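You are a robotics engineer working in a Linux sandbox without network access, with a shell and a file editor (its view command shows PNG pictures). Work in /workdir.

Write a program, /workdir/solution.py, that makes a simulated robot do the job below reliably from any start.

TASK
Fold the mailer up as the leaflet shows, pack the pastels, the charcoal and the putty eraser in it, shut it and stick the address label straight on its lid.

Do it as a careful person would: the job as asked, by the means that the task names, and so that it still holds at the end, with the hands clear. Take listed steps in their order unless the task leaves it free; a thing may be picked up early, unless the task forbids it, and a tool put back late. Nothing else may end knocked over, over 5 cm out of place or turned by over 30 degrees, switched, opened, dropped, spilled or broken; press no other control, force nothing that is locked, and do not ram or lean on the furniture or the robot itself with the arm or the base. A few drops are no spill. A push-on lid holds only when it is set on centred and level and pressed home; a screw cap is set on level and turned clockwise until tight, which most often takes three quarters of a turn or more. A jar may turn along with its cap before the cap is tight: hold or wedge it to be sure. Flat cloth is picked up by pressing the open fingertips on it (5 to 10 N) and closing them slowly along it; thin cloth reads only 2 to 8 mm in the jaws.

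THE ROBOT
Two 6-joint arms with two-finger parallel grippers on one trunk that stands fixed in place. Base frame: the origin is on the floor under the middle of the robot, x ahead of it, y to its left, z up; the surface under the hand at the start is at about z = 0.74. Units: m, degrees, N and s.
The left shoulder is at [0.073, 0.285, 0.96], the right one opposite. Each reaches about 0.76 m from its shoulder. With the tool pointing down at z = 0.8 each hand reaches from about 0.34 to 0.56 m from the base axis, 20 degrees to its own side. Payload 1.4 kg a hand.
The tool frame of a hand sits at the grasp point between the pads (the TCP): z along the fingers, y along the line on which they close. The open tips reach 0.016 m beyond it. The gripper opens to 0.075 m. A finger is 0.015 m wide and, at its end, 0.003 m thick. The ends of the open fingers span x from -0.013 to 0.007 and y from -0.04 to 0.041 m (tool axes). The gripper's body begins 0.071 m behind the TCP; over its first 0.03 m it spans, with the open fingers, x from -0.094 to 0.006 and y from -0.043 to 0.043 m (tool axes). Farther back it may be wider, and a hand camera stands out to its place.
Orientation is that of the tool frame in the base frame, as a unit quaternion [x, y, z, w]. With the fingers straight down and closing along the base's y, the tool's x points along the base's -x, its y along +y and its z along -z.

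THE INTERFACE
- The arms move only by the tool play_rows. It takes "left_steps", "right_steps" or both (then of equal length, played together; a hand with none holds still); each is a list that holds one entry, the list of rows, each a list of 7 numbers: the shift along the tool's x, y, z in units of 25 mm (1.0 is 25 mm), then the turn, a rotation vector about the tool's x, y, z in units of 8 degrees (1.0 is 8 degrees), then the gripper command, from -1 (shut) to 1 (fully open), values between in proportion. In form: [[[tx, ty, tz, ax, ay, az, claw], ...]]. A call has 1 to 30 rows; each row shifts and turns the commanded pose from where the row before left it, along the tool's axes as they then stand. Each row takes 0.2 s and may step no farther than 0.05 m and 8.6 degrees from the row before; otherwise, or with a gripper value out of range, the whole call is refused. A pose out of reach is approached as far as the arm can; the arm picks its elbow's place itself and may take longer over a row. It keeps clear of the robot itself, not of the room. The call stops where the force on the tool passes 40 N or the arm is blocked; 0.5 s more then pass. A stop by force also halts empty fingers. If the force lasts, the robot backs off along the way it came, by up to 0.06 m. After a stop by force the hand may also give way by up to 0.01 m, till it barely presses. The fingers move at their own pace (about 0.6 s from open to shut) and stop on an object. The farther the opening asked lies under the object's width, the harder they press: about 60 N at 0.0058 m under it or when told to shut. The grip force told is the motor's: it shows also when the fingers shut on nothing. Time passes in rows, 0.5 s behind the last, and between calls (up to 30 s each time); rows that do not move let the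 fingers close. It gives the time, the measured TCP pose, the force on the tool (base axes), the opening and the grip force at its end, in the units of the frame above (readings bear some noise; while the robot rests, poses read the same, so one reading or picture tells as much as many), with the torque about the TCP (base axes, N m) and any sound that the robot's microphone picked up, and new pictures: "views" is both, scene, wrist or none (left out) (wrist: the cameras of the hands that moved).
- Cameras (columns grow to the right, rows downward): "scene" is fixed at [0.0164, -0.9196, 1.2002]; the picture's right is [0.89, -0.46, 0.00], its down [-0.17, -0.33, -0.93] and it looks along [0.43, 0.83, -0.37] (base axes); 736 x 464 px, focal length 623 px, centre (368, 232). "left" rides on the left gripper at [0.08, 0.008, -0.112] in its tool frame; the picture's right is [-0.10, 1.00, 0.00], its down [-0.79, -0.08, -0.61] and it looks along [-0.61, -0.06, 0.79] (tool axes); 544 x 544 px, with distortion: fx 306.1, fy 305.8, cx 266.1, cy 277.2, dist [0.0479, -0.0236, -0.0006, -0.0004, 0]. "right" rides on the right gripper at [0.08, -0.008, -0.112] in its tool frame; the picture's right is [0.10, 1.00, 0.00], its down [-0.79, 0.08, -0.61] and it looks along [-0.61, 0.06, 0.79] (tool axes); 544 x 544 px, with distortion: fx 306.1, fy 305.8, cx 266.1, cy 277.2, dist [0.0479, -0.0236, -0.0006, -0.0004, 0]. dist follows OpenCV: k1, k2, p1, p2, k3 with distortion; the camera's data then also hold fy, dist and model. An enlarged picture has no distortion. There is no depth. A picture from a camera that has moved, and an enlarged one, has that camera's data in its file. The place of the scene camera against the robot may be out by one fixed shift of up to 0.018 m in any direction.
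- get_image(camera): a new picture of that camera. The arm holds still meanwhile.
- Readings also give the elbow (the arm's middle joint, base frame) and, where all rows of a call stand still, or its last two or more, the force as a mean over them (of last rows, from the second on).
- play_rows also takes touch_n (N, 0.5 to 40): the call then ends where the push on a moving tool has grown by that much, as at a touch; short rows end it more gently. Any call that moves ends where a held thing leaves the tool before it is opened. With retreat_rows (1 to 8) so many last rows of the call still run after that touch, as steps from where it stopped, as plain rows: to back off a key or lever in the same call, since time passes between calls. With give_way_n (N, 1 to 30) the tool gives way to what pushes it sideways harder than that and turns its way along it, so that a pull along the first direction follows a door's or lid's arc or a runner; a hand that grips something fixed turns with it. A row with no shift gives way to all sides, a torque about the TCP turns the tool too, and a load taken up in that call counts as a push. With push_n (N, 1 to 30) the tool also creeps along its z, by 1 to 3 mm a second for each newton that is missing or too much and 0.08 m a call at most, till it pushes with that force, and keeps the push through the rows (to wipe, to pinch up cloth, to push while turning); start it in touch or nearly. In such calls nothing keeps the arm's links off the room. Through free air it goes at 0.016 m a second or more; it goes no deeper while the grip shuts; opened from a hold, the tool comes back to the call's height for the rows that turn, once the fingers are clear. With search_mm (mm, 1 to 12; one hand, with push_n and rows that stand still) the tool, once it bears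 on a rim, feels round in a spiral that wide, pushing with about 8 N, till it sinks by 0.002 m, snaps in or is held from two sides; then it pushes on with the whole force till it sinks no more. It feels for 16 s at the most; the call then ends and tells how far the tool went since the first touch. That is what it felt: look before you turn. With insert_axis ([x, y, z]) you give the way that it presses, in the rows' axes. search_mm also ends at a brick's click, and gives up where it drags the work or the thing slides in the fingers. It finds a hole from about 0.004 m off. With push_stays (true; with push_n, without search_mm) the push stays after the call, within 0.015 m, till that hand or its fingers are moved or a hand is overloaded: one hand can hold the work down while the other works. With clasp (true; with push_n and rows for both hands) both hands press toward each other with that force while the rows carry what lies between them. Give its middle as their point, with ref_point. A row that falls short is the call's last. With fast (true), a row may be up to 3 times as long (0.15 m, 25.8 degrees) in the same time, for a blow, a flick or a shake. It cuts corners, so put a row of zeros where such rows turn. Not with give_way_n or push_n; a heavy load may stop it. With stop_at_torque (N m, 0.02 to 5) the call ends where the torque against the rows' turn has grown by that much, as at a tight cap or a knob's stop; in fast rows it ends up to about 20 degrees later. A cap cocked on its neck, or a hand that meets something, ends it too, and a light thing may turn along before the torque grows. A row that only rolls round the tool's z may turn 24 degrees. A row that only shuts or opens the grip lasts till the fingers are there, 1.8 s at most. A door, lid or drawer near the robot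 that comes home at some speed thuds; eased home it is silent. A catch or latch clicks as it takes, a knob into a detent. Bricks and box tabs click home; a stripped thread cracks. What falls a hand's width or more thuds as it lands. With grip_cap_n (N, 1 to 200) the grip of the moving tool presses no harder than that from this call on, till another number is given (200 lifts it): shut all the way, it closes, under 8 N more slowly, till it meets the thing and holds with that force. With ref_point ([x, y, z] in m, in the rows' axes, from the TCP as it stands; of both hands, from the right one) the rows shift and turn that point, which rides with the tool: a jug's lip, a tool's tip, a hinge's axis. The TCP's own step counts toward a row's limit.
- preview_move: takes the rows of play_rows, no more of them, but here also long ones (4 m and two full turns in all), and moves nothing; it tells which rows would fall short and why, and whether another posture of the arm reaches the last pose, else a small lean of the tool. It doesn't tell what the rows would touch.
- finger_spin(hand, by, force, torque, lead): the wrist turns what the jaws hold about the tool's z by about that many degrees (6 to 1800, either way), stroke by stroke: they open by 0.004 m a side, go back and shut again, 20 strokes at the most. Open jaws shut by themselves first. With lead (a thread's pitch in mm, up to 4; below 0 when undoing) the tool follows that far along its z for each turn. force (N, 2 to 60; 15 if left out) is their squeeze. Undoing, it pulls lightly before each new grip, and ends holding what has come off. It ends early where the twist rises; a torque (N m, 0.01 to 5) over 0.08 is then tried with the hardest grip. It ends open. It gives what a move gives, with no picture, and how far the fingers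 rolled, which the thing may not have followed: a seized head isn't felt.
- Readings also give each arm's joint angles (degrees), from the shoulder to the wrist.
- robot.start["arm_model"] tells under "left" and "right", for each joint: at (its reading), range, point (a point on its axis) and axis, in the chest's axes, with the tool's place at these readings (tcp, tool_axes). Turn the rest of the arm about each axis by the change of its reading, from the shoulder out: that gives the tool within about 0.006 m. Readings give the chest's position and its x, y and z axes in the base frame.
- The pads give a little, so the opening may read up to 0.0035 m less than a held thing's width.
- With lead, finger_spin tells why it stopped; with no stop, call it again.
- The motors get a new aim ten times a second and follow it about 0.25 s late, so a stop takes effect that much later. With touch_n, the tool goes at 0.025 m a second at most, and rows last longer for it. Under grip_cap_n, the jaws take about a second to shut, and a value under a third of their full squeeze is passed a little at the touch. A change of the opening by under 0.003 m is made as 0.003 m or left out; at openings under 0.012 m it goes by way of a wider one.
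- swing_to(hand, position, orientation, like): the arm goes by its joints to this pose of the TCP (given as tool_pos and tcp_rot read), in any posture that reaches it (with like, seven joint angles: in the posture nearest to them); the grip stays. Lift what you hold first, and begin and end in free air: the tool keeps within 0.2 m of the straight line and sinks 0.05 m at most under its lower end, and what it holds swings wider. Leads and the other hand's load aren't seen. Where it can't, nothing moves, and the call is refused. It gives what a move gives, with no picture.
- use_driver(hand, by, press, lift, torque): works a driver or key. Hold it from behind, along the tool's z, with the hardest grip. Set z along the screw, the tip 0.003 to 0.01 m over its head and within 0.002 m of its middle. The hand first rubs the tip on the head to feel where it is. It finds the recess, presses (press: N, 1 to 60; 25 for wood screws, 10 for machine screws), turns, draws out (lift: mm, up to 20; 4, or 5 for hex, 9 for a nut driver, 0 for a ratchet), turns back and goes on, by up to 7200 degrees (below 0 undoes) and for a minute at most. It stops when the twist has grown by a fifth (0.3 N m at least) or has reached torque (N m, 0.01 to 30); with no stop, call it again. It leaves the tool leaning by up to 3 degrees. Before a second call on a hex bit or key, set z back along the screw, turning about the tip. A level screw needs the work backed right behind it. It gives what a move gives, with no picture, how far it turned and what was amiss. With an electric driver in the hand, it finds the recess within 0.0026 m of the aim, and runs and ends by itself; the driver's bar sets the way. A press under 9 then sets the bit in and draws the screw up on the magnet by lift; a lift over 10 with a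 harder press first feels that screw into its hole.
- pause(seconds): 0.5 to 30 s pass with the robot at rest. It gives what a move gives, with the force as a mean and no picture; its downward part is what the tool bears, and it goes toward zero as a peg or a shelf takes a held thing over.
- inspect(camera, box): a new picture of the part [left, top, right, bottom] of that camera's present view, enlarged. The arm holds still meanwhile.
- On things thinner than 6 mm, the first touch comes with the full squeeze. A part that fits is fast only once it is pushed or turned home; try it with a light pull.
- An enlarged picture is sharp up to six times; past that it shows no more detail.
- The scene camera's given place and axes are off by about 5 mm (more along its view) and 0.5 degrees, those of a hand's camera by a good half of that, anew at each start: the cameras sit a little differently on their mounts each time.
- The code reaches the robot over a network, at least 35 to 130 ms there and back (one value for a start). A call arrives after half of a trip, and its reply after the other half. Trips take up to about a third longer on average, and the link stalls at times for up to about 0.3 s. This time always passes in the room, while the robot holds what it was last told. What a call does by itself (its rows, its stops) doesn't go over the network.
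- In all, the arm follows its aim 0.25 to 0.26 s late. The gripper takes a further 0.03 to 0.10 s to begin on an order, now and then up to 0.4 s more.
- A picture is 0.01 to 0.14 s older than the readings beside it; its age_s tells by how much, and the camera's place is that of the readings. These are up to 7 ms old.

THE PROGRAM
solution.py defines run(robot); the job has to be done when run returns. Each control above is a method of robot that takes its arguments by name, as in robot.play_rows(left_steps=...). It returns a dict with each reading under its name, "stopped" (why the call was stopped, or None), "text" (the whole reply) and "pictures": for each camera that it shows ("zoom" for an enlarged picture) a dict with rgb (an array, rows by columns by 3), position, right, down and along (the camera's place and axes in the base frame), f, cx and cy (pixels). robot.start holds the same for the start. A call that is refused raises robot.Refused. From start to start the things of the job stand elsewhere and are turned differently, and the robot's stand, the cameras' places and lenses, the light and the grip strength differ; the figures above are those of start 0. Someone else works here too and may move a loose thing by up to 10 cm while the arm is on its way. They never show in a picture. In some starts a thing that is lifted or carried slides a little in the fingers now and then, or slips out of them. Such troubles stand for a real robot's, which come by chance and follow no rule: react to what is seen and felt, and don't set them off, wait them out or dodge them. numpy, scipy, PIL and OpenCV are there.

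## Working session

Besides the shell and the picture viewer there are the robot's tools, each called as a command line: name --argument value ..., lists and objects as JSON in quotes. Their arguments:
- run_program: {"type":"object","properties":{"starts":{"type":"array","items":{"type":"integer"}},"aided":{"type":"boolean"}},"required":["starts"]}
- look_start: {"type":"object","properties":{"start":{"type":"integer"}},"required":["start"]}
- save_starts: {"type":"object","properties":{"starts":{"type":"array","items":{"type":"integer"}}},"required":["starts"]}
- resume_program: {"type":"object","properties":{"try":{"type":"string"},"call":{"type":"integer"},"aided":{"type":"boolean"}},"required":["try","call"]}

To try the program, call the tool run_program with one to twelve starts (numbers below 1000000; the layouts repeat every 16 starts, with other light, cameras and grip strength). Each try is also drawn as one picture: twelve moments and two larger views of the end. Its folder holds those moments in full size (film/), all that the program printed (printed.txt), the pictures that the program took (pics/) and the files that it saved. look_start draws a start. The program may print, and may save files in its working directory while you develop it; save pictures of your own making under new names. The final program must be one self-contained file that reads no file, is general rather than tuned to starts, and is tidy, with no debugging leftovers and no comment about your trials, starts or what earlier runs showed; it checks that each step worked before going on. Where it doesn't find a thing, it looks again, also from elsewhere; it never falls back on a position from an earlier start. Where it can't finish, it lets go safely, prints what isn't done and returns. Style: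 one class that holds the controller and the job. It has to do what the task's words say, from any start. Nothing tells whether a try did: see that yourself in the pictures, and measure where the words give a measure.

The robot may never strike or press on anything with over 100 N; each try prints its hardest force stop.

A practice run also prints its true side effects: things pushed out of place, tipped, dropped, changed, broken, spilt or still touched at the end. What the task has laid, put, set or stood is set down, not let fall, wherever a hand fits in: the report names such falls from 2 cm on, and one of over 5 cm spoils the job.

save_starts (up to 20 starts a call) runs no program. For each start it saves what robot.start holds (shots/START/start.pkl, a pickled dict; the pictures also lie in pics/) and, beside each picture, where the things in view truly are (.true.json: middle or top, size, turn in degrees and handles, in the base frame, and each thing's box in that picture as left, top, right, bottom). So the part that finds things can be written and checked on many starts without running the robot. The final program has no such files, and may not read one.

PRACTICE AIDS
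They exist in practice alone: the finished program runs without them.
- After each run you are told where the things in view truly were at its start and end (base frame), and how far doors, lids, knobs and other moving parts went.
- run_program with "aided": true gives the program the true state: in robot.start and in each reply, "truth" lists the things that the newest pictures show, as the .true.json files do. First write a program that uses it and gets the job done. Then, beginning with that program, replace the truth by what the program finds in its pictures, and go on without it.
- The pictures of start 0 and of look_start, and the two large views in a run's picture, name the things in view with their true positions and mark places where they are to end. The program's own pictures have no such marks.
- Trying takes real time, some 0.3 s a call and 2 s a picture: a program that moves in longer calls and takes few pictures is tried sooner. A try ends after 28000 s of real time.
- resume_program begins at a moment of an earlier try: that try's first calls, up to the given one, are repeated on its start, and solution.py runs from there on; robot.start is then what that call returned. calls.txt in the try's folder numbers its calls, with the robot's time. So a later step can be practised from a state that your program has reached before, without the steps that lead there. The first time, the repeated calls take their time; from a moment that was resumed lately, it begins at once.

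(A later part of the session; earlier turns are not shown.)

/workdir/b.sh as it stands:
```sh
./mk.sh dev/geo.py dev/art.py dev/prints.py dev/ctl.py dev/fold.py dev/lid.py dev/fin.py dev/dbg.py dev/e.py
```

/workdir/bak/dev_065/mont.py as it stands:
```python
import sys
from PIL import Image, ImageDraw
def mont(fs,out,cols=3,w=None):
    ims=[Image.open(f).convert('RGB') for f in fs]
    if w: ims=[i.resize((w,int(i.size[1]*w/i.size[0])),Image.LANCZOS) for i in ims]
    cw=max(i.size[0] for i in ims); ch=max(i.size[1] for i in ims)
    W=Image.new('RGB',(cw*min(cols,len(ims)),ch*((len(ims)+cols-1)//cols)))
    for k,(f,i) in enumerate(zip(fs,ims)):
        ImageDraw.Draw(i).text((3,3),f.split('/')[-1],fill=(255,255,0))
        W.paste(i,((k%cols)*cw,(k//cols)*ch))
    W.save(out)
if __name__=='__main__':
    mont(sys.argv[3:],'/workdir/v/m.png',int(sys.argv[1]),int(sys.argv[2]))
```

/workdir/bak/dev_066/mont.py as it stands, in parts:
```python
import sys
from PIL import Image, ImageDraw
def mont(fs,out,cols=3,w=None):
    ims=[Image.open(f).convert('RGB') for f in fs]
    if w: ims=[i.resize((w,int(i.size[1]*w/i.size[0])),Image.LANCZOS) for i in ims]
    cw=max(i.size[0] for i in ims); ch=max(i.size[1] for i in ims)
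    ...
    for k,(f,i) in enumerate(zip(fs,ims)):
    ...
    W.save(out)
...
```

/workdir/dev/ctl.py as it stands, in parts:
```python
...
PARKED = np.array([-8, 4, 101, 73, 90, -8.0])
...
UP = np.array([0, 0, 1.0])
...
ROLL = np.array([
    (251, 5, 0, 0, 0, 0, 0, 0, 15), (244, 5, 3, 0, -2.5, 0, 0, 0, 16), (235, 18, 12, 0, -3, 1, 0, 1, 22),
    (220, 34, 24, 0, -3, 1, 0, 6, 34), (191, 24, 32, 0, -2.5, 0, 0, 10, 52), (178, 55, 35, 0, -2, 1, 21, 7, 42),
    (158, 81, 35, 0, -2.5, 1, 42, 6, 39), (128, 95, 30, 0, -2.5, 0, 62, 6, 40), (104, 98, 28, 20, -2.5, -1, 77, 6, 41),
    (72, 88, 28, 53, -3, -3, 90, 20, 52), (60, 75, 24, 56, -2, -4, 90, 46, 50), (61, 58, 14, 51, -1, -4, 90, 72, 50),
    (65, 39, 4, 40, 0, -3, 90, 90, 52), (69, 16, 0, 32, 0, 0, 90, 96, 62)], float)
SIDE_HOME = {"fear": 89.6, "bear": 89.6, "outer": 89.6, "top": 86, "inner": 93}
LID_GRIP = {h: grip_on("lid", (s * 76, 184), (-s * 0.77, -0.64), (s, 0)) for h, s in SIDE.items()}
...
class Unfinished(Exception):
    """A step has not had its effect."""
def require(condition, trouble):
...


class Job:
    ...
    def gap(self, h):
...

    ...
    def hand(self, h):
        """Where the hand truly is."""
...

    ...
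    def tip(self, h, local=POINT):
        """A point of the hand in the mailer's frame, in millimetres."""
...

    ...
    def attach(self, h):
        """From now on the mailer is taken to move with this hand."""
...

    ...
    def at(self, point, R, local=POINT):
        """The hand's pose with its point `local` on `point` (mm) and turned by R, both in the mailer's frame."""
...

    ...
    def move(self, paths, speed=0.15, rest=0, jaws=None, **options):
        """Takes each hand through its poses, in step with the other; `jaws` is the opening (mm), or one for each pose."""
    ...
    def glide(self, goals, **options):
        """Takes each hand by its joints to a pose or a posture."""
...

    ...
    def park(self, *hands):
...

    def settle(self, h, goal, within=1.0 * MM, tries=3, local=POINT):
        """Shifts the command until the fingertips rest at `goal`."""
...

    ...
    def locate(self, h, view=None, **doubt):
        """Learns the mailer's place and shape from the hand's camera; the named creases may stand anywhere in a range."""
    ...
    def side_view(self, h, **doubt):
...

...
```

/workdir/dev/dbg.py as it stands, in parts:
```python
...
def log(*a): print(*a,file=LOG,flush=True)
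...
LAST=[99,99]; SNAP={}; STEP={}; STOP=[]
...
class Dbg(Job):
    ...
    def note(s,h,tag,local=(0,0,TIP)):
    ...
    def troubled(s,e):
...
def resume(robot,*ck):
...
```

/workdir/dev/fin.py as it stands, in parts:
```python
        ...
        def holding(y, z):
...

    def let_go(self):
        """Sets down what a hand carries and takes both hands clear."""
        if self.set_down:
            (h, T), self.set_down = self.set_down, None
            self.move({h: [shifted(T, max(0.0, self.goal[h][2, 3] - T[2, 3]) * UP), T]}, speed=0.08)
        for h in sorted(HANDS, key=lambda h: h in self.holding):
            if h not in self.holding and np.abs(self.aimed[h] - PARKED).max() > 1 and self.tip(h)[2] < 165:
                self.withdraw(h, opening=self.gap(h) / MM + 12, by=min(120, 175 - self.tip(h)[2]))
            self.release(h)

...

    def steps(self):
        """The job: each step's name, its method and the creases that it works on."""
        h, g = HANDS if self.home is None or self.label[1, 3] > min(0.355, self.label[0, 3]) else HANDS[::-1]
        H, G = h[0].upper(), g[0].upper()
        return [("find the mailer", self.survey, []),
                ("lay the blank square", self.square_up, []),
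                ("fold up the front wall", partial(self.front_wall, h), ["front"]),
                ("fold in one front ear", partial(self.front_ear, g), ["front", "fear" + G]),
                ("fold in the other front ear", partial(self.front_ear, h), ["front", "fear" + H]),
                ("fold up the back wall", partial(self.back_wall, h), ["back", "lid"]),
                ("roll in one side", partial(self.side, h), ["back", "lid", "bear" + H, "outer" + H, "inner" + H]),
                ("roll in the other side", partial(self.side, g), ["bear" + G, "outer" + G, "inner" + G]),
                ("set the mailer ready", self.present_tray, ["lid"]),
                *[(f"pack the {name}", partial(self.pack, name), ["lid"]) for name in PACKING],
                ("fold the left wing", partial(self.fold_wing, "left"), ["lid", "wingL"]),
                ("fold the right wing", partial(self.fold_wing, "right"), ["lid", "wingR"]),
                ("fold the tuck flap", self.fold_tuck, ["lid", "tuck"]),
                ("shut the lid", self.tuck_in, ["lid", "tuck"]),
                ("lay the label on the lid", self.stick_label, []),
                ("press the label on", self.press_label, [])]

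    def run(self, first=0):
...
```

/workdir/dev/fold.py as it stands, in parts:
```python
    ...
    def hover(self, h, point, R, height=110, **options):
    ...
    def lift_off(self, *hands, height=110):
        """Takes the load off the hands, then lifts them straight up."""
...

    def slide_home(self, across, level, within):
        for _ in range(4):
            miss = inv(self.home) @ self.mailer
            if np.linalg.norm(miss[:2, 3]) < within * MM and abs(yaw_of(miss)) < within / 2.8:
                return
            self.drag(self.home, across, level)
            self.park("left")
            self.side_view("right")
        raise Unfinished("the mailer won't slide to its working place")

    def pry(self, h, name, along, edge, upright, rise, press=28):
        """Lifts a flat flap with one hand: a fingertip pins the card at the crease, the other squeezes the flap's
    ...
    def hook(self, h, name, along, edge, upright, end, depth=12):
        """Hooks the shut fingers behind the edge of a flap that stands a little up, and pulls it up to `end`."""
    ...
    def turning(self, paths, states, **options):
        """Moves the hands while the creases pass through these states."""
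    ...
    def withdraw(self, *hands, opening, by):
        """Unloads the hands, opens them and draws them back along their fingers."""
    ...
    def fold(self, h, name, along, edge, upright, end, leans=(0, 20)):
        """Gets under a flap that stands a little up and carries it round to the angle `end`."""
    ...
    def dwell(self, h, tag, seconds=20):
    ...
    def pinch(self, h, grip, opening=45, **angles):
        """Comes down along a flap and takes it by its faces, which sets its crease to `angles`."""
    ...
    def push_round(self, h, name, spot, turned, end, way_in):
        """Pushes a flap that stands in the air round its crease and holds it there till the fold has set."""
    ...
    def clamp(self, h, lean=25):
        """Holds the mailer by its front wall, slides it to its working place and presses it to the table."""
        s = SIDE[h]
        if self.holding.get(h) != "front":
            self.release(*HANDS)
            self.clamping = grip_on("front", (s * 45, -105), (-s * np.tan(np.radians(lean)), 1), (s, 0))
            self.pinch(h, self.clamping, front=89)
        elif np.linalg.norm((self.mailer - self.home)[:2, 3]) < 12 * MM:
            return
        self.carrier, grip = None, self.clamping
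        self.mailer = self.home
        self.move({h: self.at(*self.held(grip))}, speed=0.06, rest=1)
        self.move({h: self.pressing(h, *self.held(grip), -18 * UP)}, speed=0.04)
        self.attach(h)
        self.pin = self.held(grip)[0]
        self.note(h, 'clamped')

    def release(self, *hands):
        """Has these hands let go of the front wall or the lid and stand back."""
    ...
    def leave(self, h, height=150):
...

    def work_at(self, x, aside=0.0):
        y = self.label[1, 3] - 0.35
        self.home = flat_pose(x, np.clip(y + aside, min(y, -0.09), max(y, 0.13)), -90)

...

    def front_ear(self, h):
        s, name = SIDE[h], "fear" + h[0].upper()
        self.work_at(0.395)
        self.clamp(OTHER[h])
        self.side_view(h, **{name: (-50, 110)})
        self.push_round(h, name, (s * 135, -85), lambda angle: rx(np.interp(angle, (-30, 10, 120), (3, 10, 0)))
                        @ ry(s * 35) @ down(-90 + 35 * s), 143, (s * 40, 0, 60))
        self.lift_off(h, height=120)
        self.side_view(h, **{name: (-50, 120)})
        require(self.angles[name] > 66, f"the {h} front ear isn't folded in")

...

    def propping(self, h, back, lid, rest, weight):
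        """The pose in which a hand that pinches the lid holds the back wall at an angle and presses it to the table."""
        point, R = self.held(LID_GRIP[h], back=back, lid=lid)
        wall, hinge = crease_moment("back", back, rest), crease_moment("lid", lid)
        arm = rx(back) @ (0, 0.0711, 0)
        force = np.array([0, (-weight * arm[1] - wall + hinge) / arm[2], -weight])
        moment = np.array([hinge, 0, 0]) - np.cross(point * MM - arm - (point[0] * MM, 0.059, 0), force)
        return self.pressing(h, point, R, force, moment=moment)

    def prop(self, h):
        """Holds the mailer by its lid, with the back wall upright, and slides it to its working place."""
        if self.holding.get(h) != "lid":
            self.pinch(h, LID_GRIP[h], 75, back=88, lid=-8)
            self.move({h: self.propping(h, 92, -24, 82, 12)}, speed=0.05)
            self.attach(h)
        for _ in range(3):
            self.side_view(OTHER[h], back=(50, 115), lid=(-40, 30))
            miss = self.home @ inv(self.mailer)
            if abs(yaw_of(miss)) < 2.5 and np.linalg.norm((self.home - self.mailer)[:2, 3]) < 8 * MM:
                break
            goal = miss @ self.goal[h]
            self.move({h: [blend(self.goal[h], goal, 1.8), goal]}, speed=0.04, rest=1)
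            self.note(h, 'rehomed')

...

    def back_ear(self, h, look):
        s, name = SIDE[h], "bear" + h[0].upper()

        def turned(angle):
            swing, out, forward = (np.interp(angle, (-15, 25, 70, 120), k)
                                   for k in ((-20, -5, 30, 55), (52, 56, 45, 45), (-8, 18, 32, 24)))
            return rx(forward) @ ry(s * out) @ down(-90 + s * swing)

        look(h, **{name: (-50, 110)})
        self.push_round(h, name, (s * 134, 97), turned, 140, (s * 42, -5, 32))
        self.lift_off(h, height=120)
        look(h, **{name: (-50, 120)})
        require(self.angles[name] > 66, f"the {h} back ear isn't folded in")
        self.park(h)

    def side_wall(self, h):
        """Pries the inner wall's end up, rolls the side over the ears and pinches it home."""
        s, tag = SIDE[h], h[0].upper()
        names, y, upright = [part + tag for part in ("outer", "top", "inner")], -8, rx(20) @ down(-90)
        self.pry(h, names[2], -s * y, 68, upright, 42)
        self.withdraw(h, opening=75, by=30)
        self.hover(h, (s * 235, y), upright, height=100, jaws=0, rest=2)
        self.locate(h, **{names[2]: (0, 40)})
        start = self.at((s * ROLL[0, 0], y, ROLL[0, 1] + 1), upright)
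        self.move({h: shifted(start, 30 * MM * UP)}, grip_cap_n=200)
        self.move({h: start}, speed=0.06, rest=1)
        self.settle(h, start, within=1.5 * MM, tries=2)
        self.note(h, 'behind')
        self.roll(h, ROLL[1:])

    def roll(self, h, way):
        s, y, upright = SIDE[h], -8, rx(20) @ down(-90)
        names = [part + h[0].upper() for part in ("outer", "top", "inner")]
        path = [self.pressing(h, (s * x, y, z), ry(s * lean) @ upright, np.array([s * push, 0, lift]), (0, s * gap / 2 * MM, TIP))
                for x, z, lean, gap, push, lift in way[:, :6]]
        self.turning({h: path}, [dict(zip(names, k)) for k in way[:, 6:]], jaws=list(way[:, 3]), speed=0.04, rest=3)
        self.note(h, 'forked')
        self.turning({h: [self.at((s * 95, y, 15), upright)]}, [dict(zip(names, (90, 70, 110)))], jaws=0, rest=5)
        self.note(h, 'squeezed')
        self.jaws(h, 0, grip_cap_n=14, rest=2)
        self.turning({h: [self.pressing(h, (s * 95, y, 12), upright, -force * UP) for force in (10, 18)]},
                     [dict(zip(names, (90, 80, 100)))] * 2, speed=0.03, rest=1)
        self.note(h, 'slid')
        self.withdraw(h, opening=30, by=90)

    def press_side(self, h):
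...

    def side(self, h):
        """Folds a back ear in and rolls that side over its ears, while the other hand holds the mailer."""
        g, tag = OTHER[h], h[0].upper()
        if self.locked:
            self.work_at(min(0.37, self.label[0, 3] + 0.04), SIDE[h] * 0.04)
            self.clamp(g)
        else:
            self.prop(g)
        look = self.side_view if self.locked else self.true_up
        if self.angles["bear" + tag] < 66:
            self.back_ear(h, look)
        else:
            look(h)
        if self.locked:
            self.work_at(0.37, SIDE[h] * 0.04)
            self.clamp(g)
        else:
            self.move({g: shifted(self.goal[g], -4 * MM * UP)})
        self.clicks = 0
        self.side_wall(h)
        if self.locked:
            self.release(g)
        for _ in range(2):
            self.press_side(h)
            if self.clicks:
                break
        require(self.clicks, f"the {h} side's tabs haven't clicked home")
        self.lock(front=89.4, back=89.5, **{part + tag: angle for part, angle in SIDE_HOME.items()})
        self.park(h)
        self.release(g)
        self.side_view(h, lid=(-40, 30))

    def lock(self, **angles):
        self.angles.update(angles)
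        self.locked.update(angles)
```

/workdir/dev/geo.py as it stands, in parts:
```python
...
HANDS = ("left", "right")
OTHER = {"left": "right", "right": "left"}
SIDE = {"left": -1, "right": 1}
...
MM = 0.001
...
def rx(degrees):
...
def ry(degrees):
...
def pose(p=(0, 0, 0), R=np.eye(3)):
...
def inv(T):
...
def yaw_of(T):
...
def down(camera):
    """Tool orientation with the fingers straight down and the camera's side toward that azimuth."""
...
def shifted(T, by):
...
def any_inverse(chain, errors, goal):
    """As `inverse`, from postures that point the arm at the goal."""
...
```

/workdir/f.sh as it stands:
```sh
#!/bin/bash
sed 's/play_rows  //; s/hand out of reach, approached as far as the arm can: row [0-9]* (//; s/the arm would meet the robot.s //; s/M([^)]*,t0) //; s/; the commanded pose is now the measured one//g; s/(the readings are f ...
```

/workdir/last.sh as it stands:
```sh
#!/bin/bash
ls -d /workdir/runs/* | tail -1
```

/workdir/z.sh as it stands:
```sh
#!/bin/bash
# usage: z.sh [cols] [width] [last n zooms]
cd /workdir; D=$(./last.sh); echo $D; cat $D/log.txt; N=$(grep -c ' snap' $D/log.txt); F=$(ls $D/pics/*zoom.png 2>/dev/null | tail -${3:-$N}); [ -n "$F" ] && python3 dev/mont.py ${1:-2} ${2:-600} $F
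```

```bash
cd /workdir
python3 - <<'E'
s=open('dev/ctl.py').read()
a=s.index('    (220, 34, 24'); b=s.index('SIDE_HOME')
s=s[:a]+'''    (220, 34, 24, 0, -3, 1, 0, 6, 34), (201, 46, 34, 0, -2.5, 1, 2, 12, 48), (188, 31, 35, 0, -2, -1, 0, 9, 54),
    (179, 57, 35, 0, -2, 1, 16, 10, 46), (158, 81, 35, 0, -2.5, 1, 36, 9, 42), (128, 95, 30, 0, -2.5, 0, 57, 8, 38),
    (104, 98, 28, 20, -2.5, -1, 74, 6, 35), (72, 88, 28, 53, -3, -3, 90, 15, 48), (59, 74, 24, 56, -2, -4, 90, 47, 50),
    (59, 57, 14, 51, -1, -4, 90, 68, 54), (63, 39, 4, 42, 0, -3, 89, 82, 62), (69, 16, 0, 32, 0, 0, 90, 85, 75)], float)
# How the open fingers get onto a side that has sprung out again.
REROLL = np.vstack([[(106, 112, 30, 64, 0, 0, 48, 35, 70), (104, 82, 30, 64, 0, -1, 50, 35, 75),
                     (80, 84, 28, 56, -2, -2, 78, 35, 70)], ROLL[-4:]])
'''+s[b:]
open('dev/ctl.py','w').write(s)
s=open('dev/fold.py').read()
a=s.index('    def front_ear('); b=s.index('    def propping(')
s=s[:a]+'''    def fold_ear(self, h, name, spot, turned, way_in, look):
        look(h, **{name: (-50, 110)})
        if self.angles[name] < 70:
            self.push_round(h, name, spot, turned, 140, way_in)
            self.lift_off(h, height=120)
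            look(h, **{name: (-50, 120)})
        require(self.angles[name] > 66, "an ear isn't folded in")

    def front_ear(self, h):
        s = SIDE[h]

        def turned(angle):
            return rx(np.interp(angle, (-30, 10, 120), (3, 10, 0))) @ ry(s * 35) @ down(-90 + 35 * s)

        self.work_at(0.405)
        self.clamp(OTHER[h])
        self.fold_ear(h, "fear" + h[0].upper(), (s * 135, -85), turned, (s * 40, 0, 60), self.side_view)

    def back_wall(self, h):
        """One hand pulls the wall upright by its ear; the other then takes the lid by a wing and bends the wall over."""
        g, s = OTHER[h], SIDE[h]
        self.work_at(0.37)
        if self.angles["back"] < 38:
            self.clamp(g)
            self.park(h)
            if self.angles["back"] < 9:
                self.pry(h, "back", s * 108, 67.6, down(90 - 90 * s), 38)
                self.withdraw(h, opening=75, by=45)
            self.hook(h, "back", s * 116, 67, ry(s * 25) @ down(90 - 90 * s), 104)
            self.release(g)
            self.angles["back"] = 98
            self.note(h, 'alone')
            self.pinch(g, LID_GRIP[g], 75)
            self.move({g: self.propping(g, 98, 0, 50, 12), h: self.hand(h) @ pose((0, 0, -3 * MM))}, speed=0.05)
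            self.move({h: self.goal[h] @ pose((0, 0, -40 * MM))})
            self.leave(h, 170)
        else:
            self.take_lid(g)
        self.note(g, 'has it')
        states = np.linspace((98, 0), (140, -34), 6)[1:]
        self.turning({g: [self.propping(g, a, b, 0.55 * a, 14) for a, b in states]},
                     [{"back": a, "lid": b} for a, b in states], speed=0.06)
        self.dwell(g, 'bent')
        states = np.linspace((140, -34), (92, -24), 6)[1:]
        self.turning({g: [self.propping(g, a, b, 82, 12) for a, b in states]},
                     [{"back": a, "lid": b} for a, b in states], speed=0.06, rest=2)
        self.note(g, 'propped')
        self.attach(g)

    def take_lid(self, h):
        if self.holding.get(h) != "lid":
            self.release(*HANDS)
            self.pinch(h, LID_GRIP[h], 75, back=88, lid=-8)
            self.move({h: self.propping(h, 92, -24, 82, 12)}, speed=0.05)
            self.attach(h)

'''+s[b:]
s=s.replace('''        if self.holding.get(h) != "lid":
            self.pinch(h, LID_GRIP[h], 75, back=88, lid=-8)
            self.move({h: self.propping(h, 92, -24, 82, 12)}, speed=0.05)
            self.attach(h)
        for _ in range(3):''','''        self.take_lid(h)
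        for _ in range(3):''')
a=s.index('    def back_ear('); b=s.index('    def roll(')
s=s[:a]+'''    def back_ear(self, h, look):
        s = SIDE[h]

        def turned(angle):
            swing, out, forward = (np.interp(angle, (-15, 25, 70, 120), k)
                                   for k in ((-20, -5, 30, 55), (52, 56, 45, 45), (-8, 18, 32, 24)))
            return rx(forward) @ ry(s * out) @ down(-90 + s * swing)

        self.fold_ear(h, "bear" + h[0].upper(), (s * 134, 97), turned, (s * 42, -5, 32), look)

    def side_wall(self, h):
        """Pries the inner wall's end up, rolls the side over the ears and pinches it home."""
        s, tag, y, upright = SIDE[h], h[0].upper(), -8, rx(20) @ down(-90)
        self.park(h)
        if self.angles["top" + tag] + self.angles["inner" + tag] > 70:
            self.hover(h, (s * 135, y), ry(s * 30) @ upright, height=125, jaws=64, grip_cap_n=200)
            return self.roll(h, REROLL)
        if self.angles["inner" + tag] < 9:
            self.pry(h, "inner" + tag, -s * y, 68, upright, 42)
            self.withdraw(h, opening=75, by=30)
        self.hover(h, (s * 235, y), upright, height=100, jaws=0, rest=2)
        self.locate(h, **{"inner" + tag: (0, 40)})
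        require(self.angles["inner" + tag] > 8, "the inner wall has fallen flat again")
        start = self.at((s * ROLL[0, 0], y, ROLL[0, 1] + 1), upright)
        self.move({h: shifted(start, 30 * MM * UP)}, grip_cap_n=200)
        self.move({h: start}, speed=0.06, rest=1)
        self.settle(h, start, within=1.5 * MM, tries=2)
        self.note(h, 'behind')
        self.roll(h, ROLL[1:])

'''+s[b:]
a=s.index('    def side(self'); b=s.index('    def lock(')
s=s[:a]+'''    def side(self, h):
        """Folds a back ear in and rolls that side over its ears, while the other hand holds the mailer."""
        g, tag = OTHER[h], h[0].upper()
        if self.locked:
            self.work_at(min(0.37, self.label[0, 3] + 0.04), SIDE[h] * 0.04, -94 if h == "right" else -90)
            self.clamp(g)
        else:
            self.prop(g)
        look = self.side_view if self.locked else self.true_up
        if self.angles["bear" + tag] < 66:
            self.back_ear(h, look)
        else:
            look(h)
        if self.locked:
            self.work_at(0.37, SIDE[h] * 0.04)
            self.clamp(g)
        else:
            self.move({g: shifted(self.goal[g], -4 * MM * UP)})
        self.clicks = 0
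        self.side_wall(h)
        if self.locked:
            self.release(g)
        for _ in range(2):
            self.press_side(h)
            if self.clicks:
                break
        else:
            self.angles.update({"top" + tag: 35, "inner" + tag: 70})
            self.side_view(h, **{"outer" + tag: (0, 95)})
            require(self.angles["outer" + tag] > 80, f"the {h} side's tabs haven't clicked home")
        self.lock(front=89.4, back=89.5, **{part + tag: angle for part, angle in SIDE_HOME.items()})
        self.park(h)
        self.release(g)
        self.side_view(h, lid=(-40, 30))

'''+s[b:]
s=s.replace('''    def work_at(self, x, aside=0.0):''','''    def work_at(self, x, aside=0.0, yaw=-90):''').replace("max(y, 0.13)), -90)","max(y, 0.13)), yaw)")
s=s.replace('''        elif np.linalg.norm((self.mailer - self.home)[:2, 3]) < 12 * MM:
            return''','''        elif self.at_home(10):
            return''')
s=s.replace('''            miss = inv(self.home) @ self.mailer
            if np.linalg.norm(miss[:2, 3]) < within * MM and abs(yaw_of(miss)) < within / 2.8:
                return
''','''            if self.at_home(within):
                return
''')
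s=s.replace('''    def slide_home(self''','''    def at_home(self, within):
        miss = inv(self.home) @ self.mailer
        return np.linalg.norm(miss[:2, 3]) < within * MM and abs(yaw_of(miss)) < within / 2.8

    def slide_home(self''')
s=s.replace('''            miss = self.home @ inv(self.mailer)
            if abs(yaw_of(miss)) < 2.5 and np.linalg.norm((self.home - self.mailer)[:2, 3]) < 8 * MM:
                break
            goal = miss @ self.goal[h]
''','''            if self.at_home(8):
                break
            goal = self.home @ inv(self.mailer) @ self.goal[h]
''')
s=s.replace('''        raise Unfinished("the mailer won't slide to its working place")''','''        require(self.at_home(1.5 * within), "the mailer won't slide to its working place")''')
open('dev/fold.py','w').write(s)
s=open('dev/fin.py').read()
a=s.index('    def let_go('); b=s.index('    def steps(')
s=s[:a]+'''    def stand_back(self, h):
        """Opens a hand a little and takes it up and away, leaning it as the arm's reach asks."""
        self.withdraw(h, opening=self.gap(h) / MM + 12, by=15)
        R = (inv(self.mailer) @ self.hand(h))[:3, :3]
        point = (self.tip(h) - 50 * R[:, 2]) * (1, 1, 0) + 175 * UP
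        goals = [self.at(point, rx(lean) @ R) for lean in (0, 15, 30)]
        self.glide({h: max(goals, key=lambda T: min(any_inverse(self.chain[h], self.errors[h], T)[1], 3))})

    def let_go(self, keep=()):
        """Sets down what a hand carries and takes the hands clear, but for one that has a panel to `keep`."""
        if self.set_down:
            (h, T), self.set_down = self.set_down, None
            self.move({h: [shifted(T, max(0.0, self.goal[h][2, 3] - T[2, 3]) * UP), T]}, speed=0.08)
        for h in sorted(HANDS, key=lambda h: h in self.holding):
            if h not in self.holding and np.abs(self.aimed[h] - PARKED).max() > 1 and self.tip(h)[2] < 165:
                self.stand_back(h)
            if self.holding.get(h) not in keep or not MM < self.gap(h) < 9 * MM:
                self.release(h)

    def look_again(self, creases):
        """Finds the mailer anew, and how the creases that were last worked on stand."""
        doubt = {name: (-45, 125) for name in creases if name not in self.locked}
        for h in HANDS if any(name.endswith("L") for name in creases) else HANDS[::-1]:
            if h not in self.holding:
                if self.tried(self.side_view, h, **doubt):
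                    return
                self.park(h)

    def tried(self, action, *args, **options):
        try:
            action(*args, **options)
            return True
        except (Unfinished, self.robot.Refused) as trouble:
            print("Trouble:", trouble)
            self.troubled(trouble)
            return False

    def attempt(self, step, creases):
        for keep in (("front", "lid"), ("front", "lid"), (), ()):
            if self.tried(step):
                return True
            if self.mailer is not None:
                if not self.tried(self.let_go, keep):
                    self.tried(self.let_go)
                self.tried(self.look_again, creases)
        return False

'''+s[b:]
s=s.replace('["back", "lid", "bear" + H, "outer" + H, "inner" + H]','["back", "lid", "outer" + H, "inner" + H]').replace('["bear" + G, "outer" + G, "inner" + G]','["outer" + G, "inner" + G]')
open('dev/fin.py','w').write(s)
E
python3 dev/t8.py 1 7 2 10 7 14
cat > dev/e.py <<'E'
def exp(robot):
    j=resume(robot,'070_start2','c223'); LAST[:]=99,2
    STEP[14]=1; h='right'
    j.roll(h,ROLL[1:]); j.press_side(h); STEP[14]=2
    j.lock(front=89.4, back=89.5, **{p+'R':a for p,a in SIDE_HOME.items()}); j.park(h); j.release('left'); j.side_view(h,lid=(-40,30))
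    j.run(7)
E
./b.sh
```

```text
2 (0.336, -0.048, -61.728)
   body 40 fold:549<front_wall r
10 (0.3, 0.011, -94.736)
   body 40 fold:549<front_wall l
   feeder 11 push_round:596<fold_ear<front_ear l
   feeder 7 push_round:607<fold_ear<back_ear<side l
   feeder 11 side_wall:789<side l
   feeder 11 roll:799<side_wall<side l
   leaflet 5 release:636<side r
   leaflet 14 release:637<side r
7 (0.454, -0.063, -57.168)
   body 40 fold:549<front_wall r
14 (0.439, 0.079, -70.661)
   body 40 fold:549<front_wall l
   feeder 5 push_round:589<fold_ear<back_ear<side l
   feeder 11 push_round:590<fold_ear<back_ear<side l
built
```

resume_program --try "070_start2" --call 223 --aided true

```text
start 2: the program ran to its end; ended at 688 s after 52 calls; force stops 0; side effects: kit mailer front is still touched; picture: runs/073_start2/film.png
truly, at the start (base frame, m): mailer middle [0.336, -0.048, 0.741], turned -62.0 degrees; pastels middle [0.386, -0.415, 0.757], turned -84.0 degrees; mailer inside top [0.34, -0.046, 0.743], turned -62.0 degrees; charcoal middle [0.311, -0.418, 0.756], turned -90.0 degrees; putty eraser middle [0.248, -0.431, 0.756], turned -79.0 degrees; label middle [0.348, 0.28, 0.815], turned -90.0 degrees; mailer front wall middle [0.253, -0.093, 0.741], turned to 0.0 degrees (shut 90.0, open 0.0); mailer left front ear middle [0.197, 0.015, 0.741], turned to -0.0 degrees (shut 90.0, open 0.0); mailer left outer wall middle [0.273, 0.07, 0.741], turned to -0.0 degrees (shut 90.0, open 0.0); mailer left wall top middle [0.254, 0.104, 0.741], turned to 0.0 degrees (shut 90.0, open 0.0); mailer back wall middle [0.42, -0.003, 0.741], turned to -0.0 degrees (shut 90.0, open 0.0); mailer left back ear middle [0.361, 0.103, 0.741], turned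 to 0.0 degrees (shut 90.0, open 0.0); mailer left inner wall middle [0.236, 0.138, 0.741], turned to 0.0 degrees (shut 90.0, open 0.0); mailer right front ear middle [0.312, -0.199, 0.741], turned to -0.0 degrees (shut 90.0, open 0.0); mailer right outer wall middle [0.4, -0.166, 0.741], turned to -0.0 degrees (shut 90.0, open 0.0); picking board middle [0.321, -0.418, 0.744], turned -87.0 degrees
truly, at the end (base frame, m): mailer middle [0.361, -0.082, 0.741], turned -90.0 degrees; pastels middle [0.386, -0.415, 0.757], turned -84.0 degrees; mailer inside top [0.365, -0.082, 0.743], turned -90.0 degrees; charcoal middle [0.311, -0.418, 0.756], turned -90.0 degrees; putty eraser middle [0.248, -0.431, 0.756], turned -79.0 degrees; label middle [0.348, 0.28, 0.815], turned -90.0 degrees; mailer right front ear middle [0.328, -0.177, 0.776], turned to 89.6 degrees (shut 90.0, open 0.0); mailer front wall middle [0.302, -0.082, 0.777], turned to 89.8 degrees (shut 90.0, open 0.0); mailer right inner wall middle [0.361, -0.2, 0.819], turned to 68.4 degrees (shut 90.0, open 0.0); mailer right outer wall middle [0.361, -0.205, 0.768], turned to 47.5 degrees (shut 90.0, open 0.0); mailer right wall top middle [0.361, -0.229, 0.797], turned to 31.9 degrees (shut 90.0, open 0.0); mailer right back ear middle [0.415, -0.178, 0.784], turned to 89.5 degrees (shut 90.0, open 0.0); mailer back wall middle [0.439, -0.083, 0.772], turned to 58.3 degrees (shut 90.0, open 0.0); mailer left front ear middle [0.329, 0.013, 0.776], turned to 90.0 degrees (shut 90.0, open 0.0); mailer left back ear middle [0.417, 0.02, 0.784], turned to 74.2 degrees (shut 90.0, open 0.0); mailer left outer wall middle [0.362, 0.052, 0.742], turned to 0.0 degrees (shut 90.0, open 0.0)
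truly, parts that move: mailer front wall turns from 90 (shut) to 0 (open) degrees: 0 at the start, 0 to 89.8 on the way, 89.8 at the end; mailer left front ear turns from 90 (shut) to 0 (open) degrees: -0 at the start, -0 to 90 on the way, 90 at the end; mailer left outer wall turns from 90 (shut) to 0 (open) degrees: -0 at the start, -0 to 0.4 on the way, 0 at the end; mailer left wall top turns from 90 (shut) to 0 (open) degrees: 0 at the start, 0 to 0.1 on the way, 0.1 at the end; mailer back wall turns from 90 (shut) to 0 (open) degrees: -0 at the start, -0 to 89.7 on the way, 58.3 at the end; mailer left back ear turns from 90 (shut) to 0 (open) degrees: 0 at the start, -13.9 to 125.1 on the way, 74.2 at the end; mailer left inner wall turns from 90 (shut) to 0 (open) degrees: 0 at the start, 0 to 0 on the way, -0 at the end; mailer right front ear turns from 90 (shut) to 0 (open) degrees: -0 at the start, -0 to 103.5 on the way, 89.6 at the end
Trouble: an ear isn't folded in
Trouble: the mailer isn't seen where it was
Trouble: the mailer isn't seen where it was
```

```bash
cd /workdir && ./z.sh 2 520 | ./f.sh 130 | tail -n +4
```

```text
226 st2 r p 225.0,-7.5,34.5 d -13,-1,3 F 5,-3,4 g0 innerR=36 topR=6
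227 st3 r p 199.8,-6.6,48.6 d -5,-2,2 F 2,-2,2 g0 bearR=91 innerR=48 outerR=3 topR=12
228 st4 r p 188.8,-12.0,31.5 d -4,3,1 F 2,-2,3 g0 innerR=49 outerR=8
229 st5 r p 178.9,-9.1,56.0 d -5,1,5 F 1,0,-4 g0 M(0.36,-0.068,0.742,-88.0,t1) innerR=38 outerR=24 topR=8
230 st6 r p 156.3,-10.0,81.9 d -4,2,3 F 3,2,-3 g0 innerR=34 outerR=45 topR=6
231 st7 r p 126.3,-10.2,96.4 d -3,2,1 F 1,-0,-2 g0 outerR=64
232 st8 r p 100.1,-11.7,98.8 d 0,3,1 F 1,1,-0 g20 innerR=38 outerR=78 topR=7
233 st9 r p 70.1,-11.6,91.0 d 0,1,-4 F 2,-2,4 g53 innerR=52 outerR=90 topR=13
234 st10 r p 61.0,-11.1,72.8 d -0,0,-2 F 3,-2,4 g56 front=86 innerR=65 topR=36
235 st11 r p 58.1,-10.3,57.6 d 4,-1,-4 F 1,-4,3 g51 innerR=80 outerR=88 topR=42
236 st12 r p 63.9,-9.6,38.4 d 2,-1,-2 F 1,-3,3 g42 fearR=90 innerR=104 outerR=87 topR=41
237 st13 r p 67.6,-10.8,15.4 d 2,4,1 F 1,-3,2 g32 bearR=90 innerR=121 outerR=90 topR=38
237 forked r p 83.8,-10.7,15.2 d 2,4,1 F 1,-3,2 g32 
238 squeezed r p 93.0,-11.3,13.7 d 2,3,1 F -4,1,5 g8 innerR=123 outerR=90 topR=57
240 slid r p 93.2,-12.8,10.2 d 9,-14,-7 F -0,-2,23 g9 innerR=119 topR=61
245 pressed r p 98.7,-8.7,68.4 d -12,-14,-11 F 0,0,24 g0 innerR=83 lid=-22 outerR=49 topR=36
252 SEE r 0.45/340 mv 3.1,-3.7,-0.4 err 11,3,-1 front=89(86) lid=-35(-22) outerR=90(49) topR=86(32) innerR=93(69)
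===== 7 roll in the other side call 252 t 613.4 00:22:12
256 pinched r p 46.3,-59.6,47.0 d -1,-0,1 F -1,3,1 g3 back=77 front=89 innerR=68 outerR=48 topR=32
258 clamped r p 46.9,-62.3,45.0 d 14,-9,-7 F -2,-1,20 g3 back=76
260 SEE l 0.46/265 mv -6.0,-0.4,2.6 err 5,9,2 back=90(76) outerR=90(48) topR=86(32) innerR=93(68) bearL=-8
262 behind l p -138.2,99.9,47.6 d 8,-9,-8 F -6,-3,4 g0 bearL=-14
263 miss -24 l p -62.6,54.8,63.4 d 1,-7,-7 F -3,-4,2 g0 back=57 bearL=125
264 bent l p -62.5,55.1,63.3 d 1,-8,-7 F -3,-3,2 g0 
266 let go l p -134.3,23.1,91.3 d -3,-12,-5 F 2,2,-1 g0 bearL=74
269 SEE l 0.52/354 mv 2.1,-0.9,-3.5 err 6,7,-1 back=90(58) outerR=90(48) topR=86(32) innerR=93(68) bearL=62(74)
269 TROUBLE an ear isn't folded in ['side:1396', 'back_ear:1339', 'fold_ear:1251', 'require:676']
272 SEE l 0.30/313 mv -16.5,-0.4,0.5 err -11,7,-1 back=90(58) outerR=90(48) topR=86(32) innerR=93(68) bearL=62(74) outerL=-2(0) in
272 SEE l 0.43/303 mv -3.2,1.1,0.8 err 3,8,-1 back=90(58) outerR=90(48) topR=86(32) innerR=93(68) bearL=63(74) outerL=1 innerL=3
272 SEE l 0.30/317 mv -24.7,-2.8,-0.2 err -19,5,-1 back=90(58) outerR=90(48) topR=86(32) innerR=93(68) bearL=63(74) outerL=-16(0) 
272 SEE l 0.29/313 mv -13.2,0.1,0.6 err -7,7,-1 back=90(58) outerR=90(48) topR=86(32) innerR=93(68) bearL=62(74) outerL=-1 innerL=
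272 SEE l 0.29/312 mv -12.9,0.4,0.6 err -7,8,-1 back=90(58) outerR=90(48) topR=86(32) innerR=93(68) bearL=62(74) outerL=0 innerL=2
272 TROUBLE the mailer isn't seen where it was ['side_view:885', 'locate:881']
275 SEE l 0.41/300 mv -0.2,-0.1,0.3 err 6,7,-1 back=90(58) outerR=90(48) topR=86(32) innerR=93(68) bearL=61(74)
275 SEE l 0.43/260 mv -0.0,-0.3,0.4 err 6,7,-1 back=90(58) outerR=90(48) topR=86(32) innerR=93(68) bearL=37(74)
275 SEE l 0.41/299 mv -0.7,-0.0,0.4 err 5,7,-1 back=90(58) outerR=90(48) topR=86(32) innerR=93(68) bearL=62(74)
275 SEE l 0.42/301 mv -0.6,0.2,0.4 err 5,7,-1 back=90(58) outerR=90(48) topR=86(32) innerR=93(68) bearL=62(74)
275 SEE l 0.43/260 mv 0.0,-0.5,0.3 err 6,6,-1 back=90(58) outerR=90(48) topR=86(32) innerR=93(68) bearL=37(74)
275 TROUBLE the mailer isn't seen where it was ['side:1396', 'back_ear:1339', 'fold_ear:1246', 'side_view:885', 'locate:881']
EXC SystemError('troubles') ['exp:1896', 'run:1774', 'attempt:1741', 'tried:1736', 'troubled:1813']
```

```bash
cd /workdir && cat > dev/r9.py <<'E'
import re,glob,numpy as np
def trace(run,mid=False):
    a={'outer':0,'top':0,'inner':15}; out=[]
    for l in open(glob.glob(f'/workdir/runs/{run}*/log.txt')[0]):
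        for k,v in re.findall(r'(outer|top|inner)[LR]=(-?\d+)(?![\d(])',l) if ' SEE ' not in l else (): a[k]=float(v)
        m=re.match(r'\d+ st\d+ \w p (\S+) d (\S+) F (\S+) g(\d+)',l)
        if m:
            p,d,F=[np.array(m[i].split(','),float) for i in(1,2,3)]; s=np.sign(p[0]); out.append([abs(p[0]),p[2],float(m[4]),s*F[0],F[2],a['outer'],a['top'],a['inner']])
    return np.array(out)
LEAN={'055':[12,32,30,25,25,4,0],'068':[3,12,24,32,35,30,25,25,25,25,14,4,0],'070':[3,12,24,32,35,35,35,35,35,35,30,18],'071':[3,12,24,32,35,35,35,35,35,35,35,30],'072':[3,12,24,32,35,35,30,28,28,24,14,4,0],'073':[3,12,24,34,35,35,35,30,28,28,24,14,4,0]}
D=np.pi/180
def cs(a): return np.array([np.cos(a*D),np.sin(a*D)])
if __name__=='__main__':
  for run,L in LEAN.items():
    t=trace(run); print(run)
    for (x,z,g,fx,fz,o,tp,i),l in list(zip(t,L))[1 if run=='055' else 3:]:
        p=np.array([x,z])+(g/2*cs(180-l) if run<'070' else 0)
        Q=np.array([98.3,1.5])+71*cs(o)+6.7*cs(o+tp); u=cs(o+tp+i)
        print('[%.0f/%.0f/%.0f d%.0f n%.0f a%.0f]'%(o,tp,i,(p-Q)@u,(p-Q)@cs(o+tp+i-90)-1.5,o+tp+i-(90-l)),end=' ')
    print()
E
python3 dev/r9.py
```

```text
055
[3/12/46 d50 n1 a3] [39/12/45 d43 n-1 a36] [72/9/41 d44 n-1 a57] [90/40/53 d25 n1 a118] [87/72/69 d45 n1 a142] [89/87/74 d62 n4 a160] 
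068
[2/12/48 d51 n1 a4] [14/12/49 d47 n-1 a20] [36/12/50 d46 n-1 a38] [56/10/47 d46 n-2 a48] [68/10/49 d45 n-2 a62] [73/13/67 d43 n-1 a88] [78/13/92 d45 n0 a118] [88/13/110 d44 n1 a135] [88/10/130 d52 n0 a142] [90/20/137 d68 n2 a157] 
070
[3/12/49 d50 n3 a6] [15/12/49 d43 n2 a21] [31/13/53 d43 n1 a42] [59/7/40 d25 n-1 a51] [76/7/40 d19 n-1 a68] [83/8/45 d22 n-1 a81] [86/10/50 d22 n-2 a91] [90/13/61 d20 n-2 a104] [90/16/76 d18 n-7 a110] 
071
[2/12/49 d51 n1 a5] [15/12/48 d44 n1 a20] [23/14/63 d42 n1 a45] [28/14/82 d46 n-0 a69] [50/11/82 d45 n-0 a88] [51/22/82 d51 n5 a100] [50/90/25 d51 n13 a110] [53/136/-30 d50 n5 a104] [47/146/-38 d48 n-7 a95] 
072
[0/-0/33 d50 n12 a-25] [12/12/44 d37 n-2 a13] [34/10/40 d36 n-2 a29] [56/8/36 d31 n-4 a40] [73/6/32 d25 n-4 a49] [90/13/45 d24 n-4 a86] [90/48/49 d26 n-0 a121] [90/67/55 d34 n1 a136] [88/79/66 d44 n1 a147] [89/76/86 d62 n3 a161] 
073
[3/12/48 d48 n1 a7] [8/12/49 d22 n5 a14] [24/8/38 d24 n0 a15] [45/6/34 d25 n-0 a30] [64/6/34 d25 n-1 a44] [78/7/38 d25 n-1 a61] [90/13/52 d29 n-2 a93] [90/36/65 d34 n-0 a125] [88/42/80 d43 n0 a134] [87/41/104 d52 n1 a146] [90/38/121 d68 n1 a159] 
```

```bash
cd /workdir; ls; cat b.sh; wc -l dev/{geo,art,prints,ctl,fold,lid,fin,dbg,e}.py; cat dev/e.py; ls runs | tail -12
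```

```text
__pycache__
b.sh
bak
dev
f.sh
last.sh
mk.sh
pics
runs
shots
solution.py
start0
v
z.sh
./mk.sh dev/geo.py dev/art.py dev/prints.py dev/ctl.py dev/fold.py dev/lid.py dev/fin.py dev/dbg.py dev/e.py
  450 dev/geo.py
  117 dev/art.py
   63 dev/prints.py
  317 dev/ctl.py
  476 dev/fold.py
  133 dev/lid.py
  221 dev/fin.py
  113 dev/dbg.py
    6 dev/e.py
 1896 total
def exp(robot):
    j=resume(robot,'070_start2','c223'); LAST[:]=99,2
    STEP[14]=1; h='right'
    j.roll(h,ROLL[1:]); j.press_side(h); STEP[14]=2
    j.lock(front=89.4, back=89.5, **{p+'R':a for p,a in SIDE_HOME.items()}); j.park(h); j.release('left'); j.side_view(h,lid=(-40,30))
    j.run(7)
065_start13
066_start1
066_start10
066_start2
066_start7
067_start2
068_start2
069_start2
070_start2
071_start2
072_start2
073_start2
```

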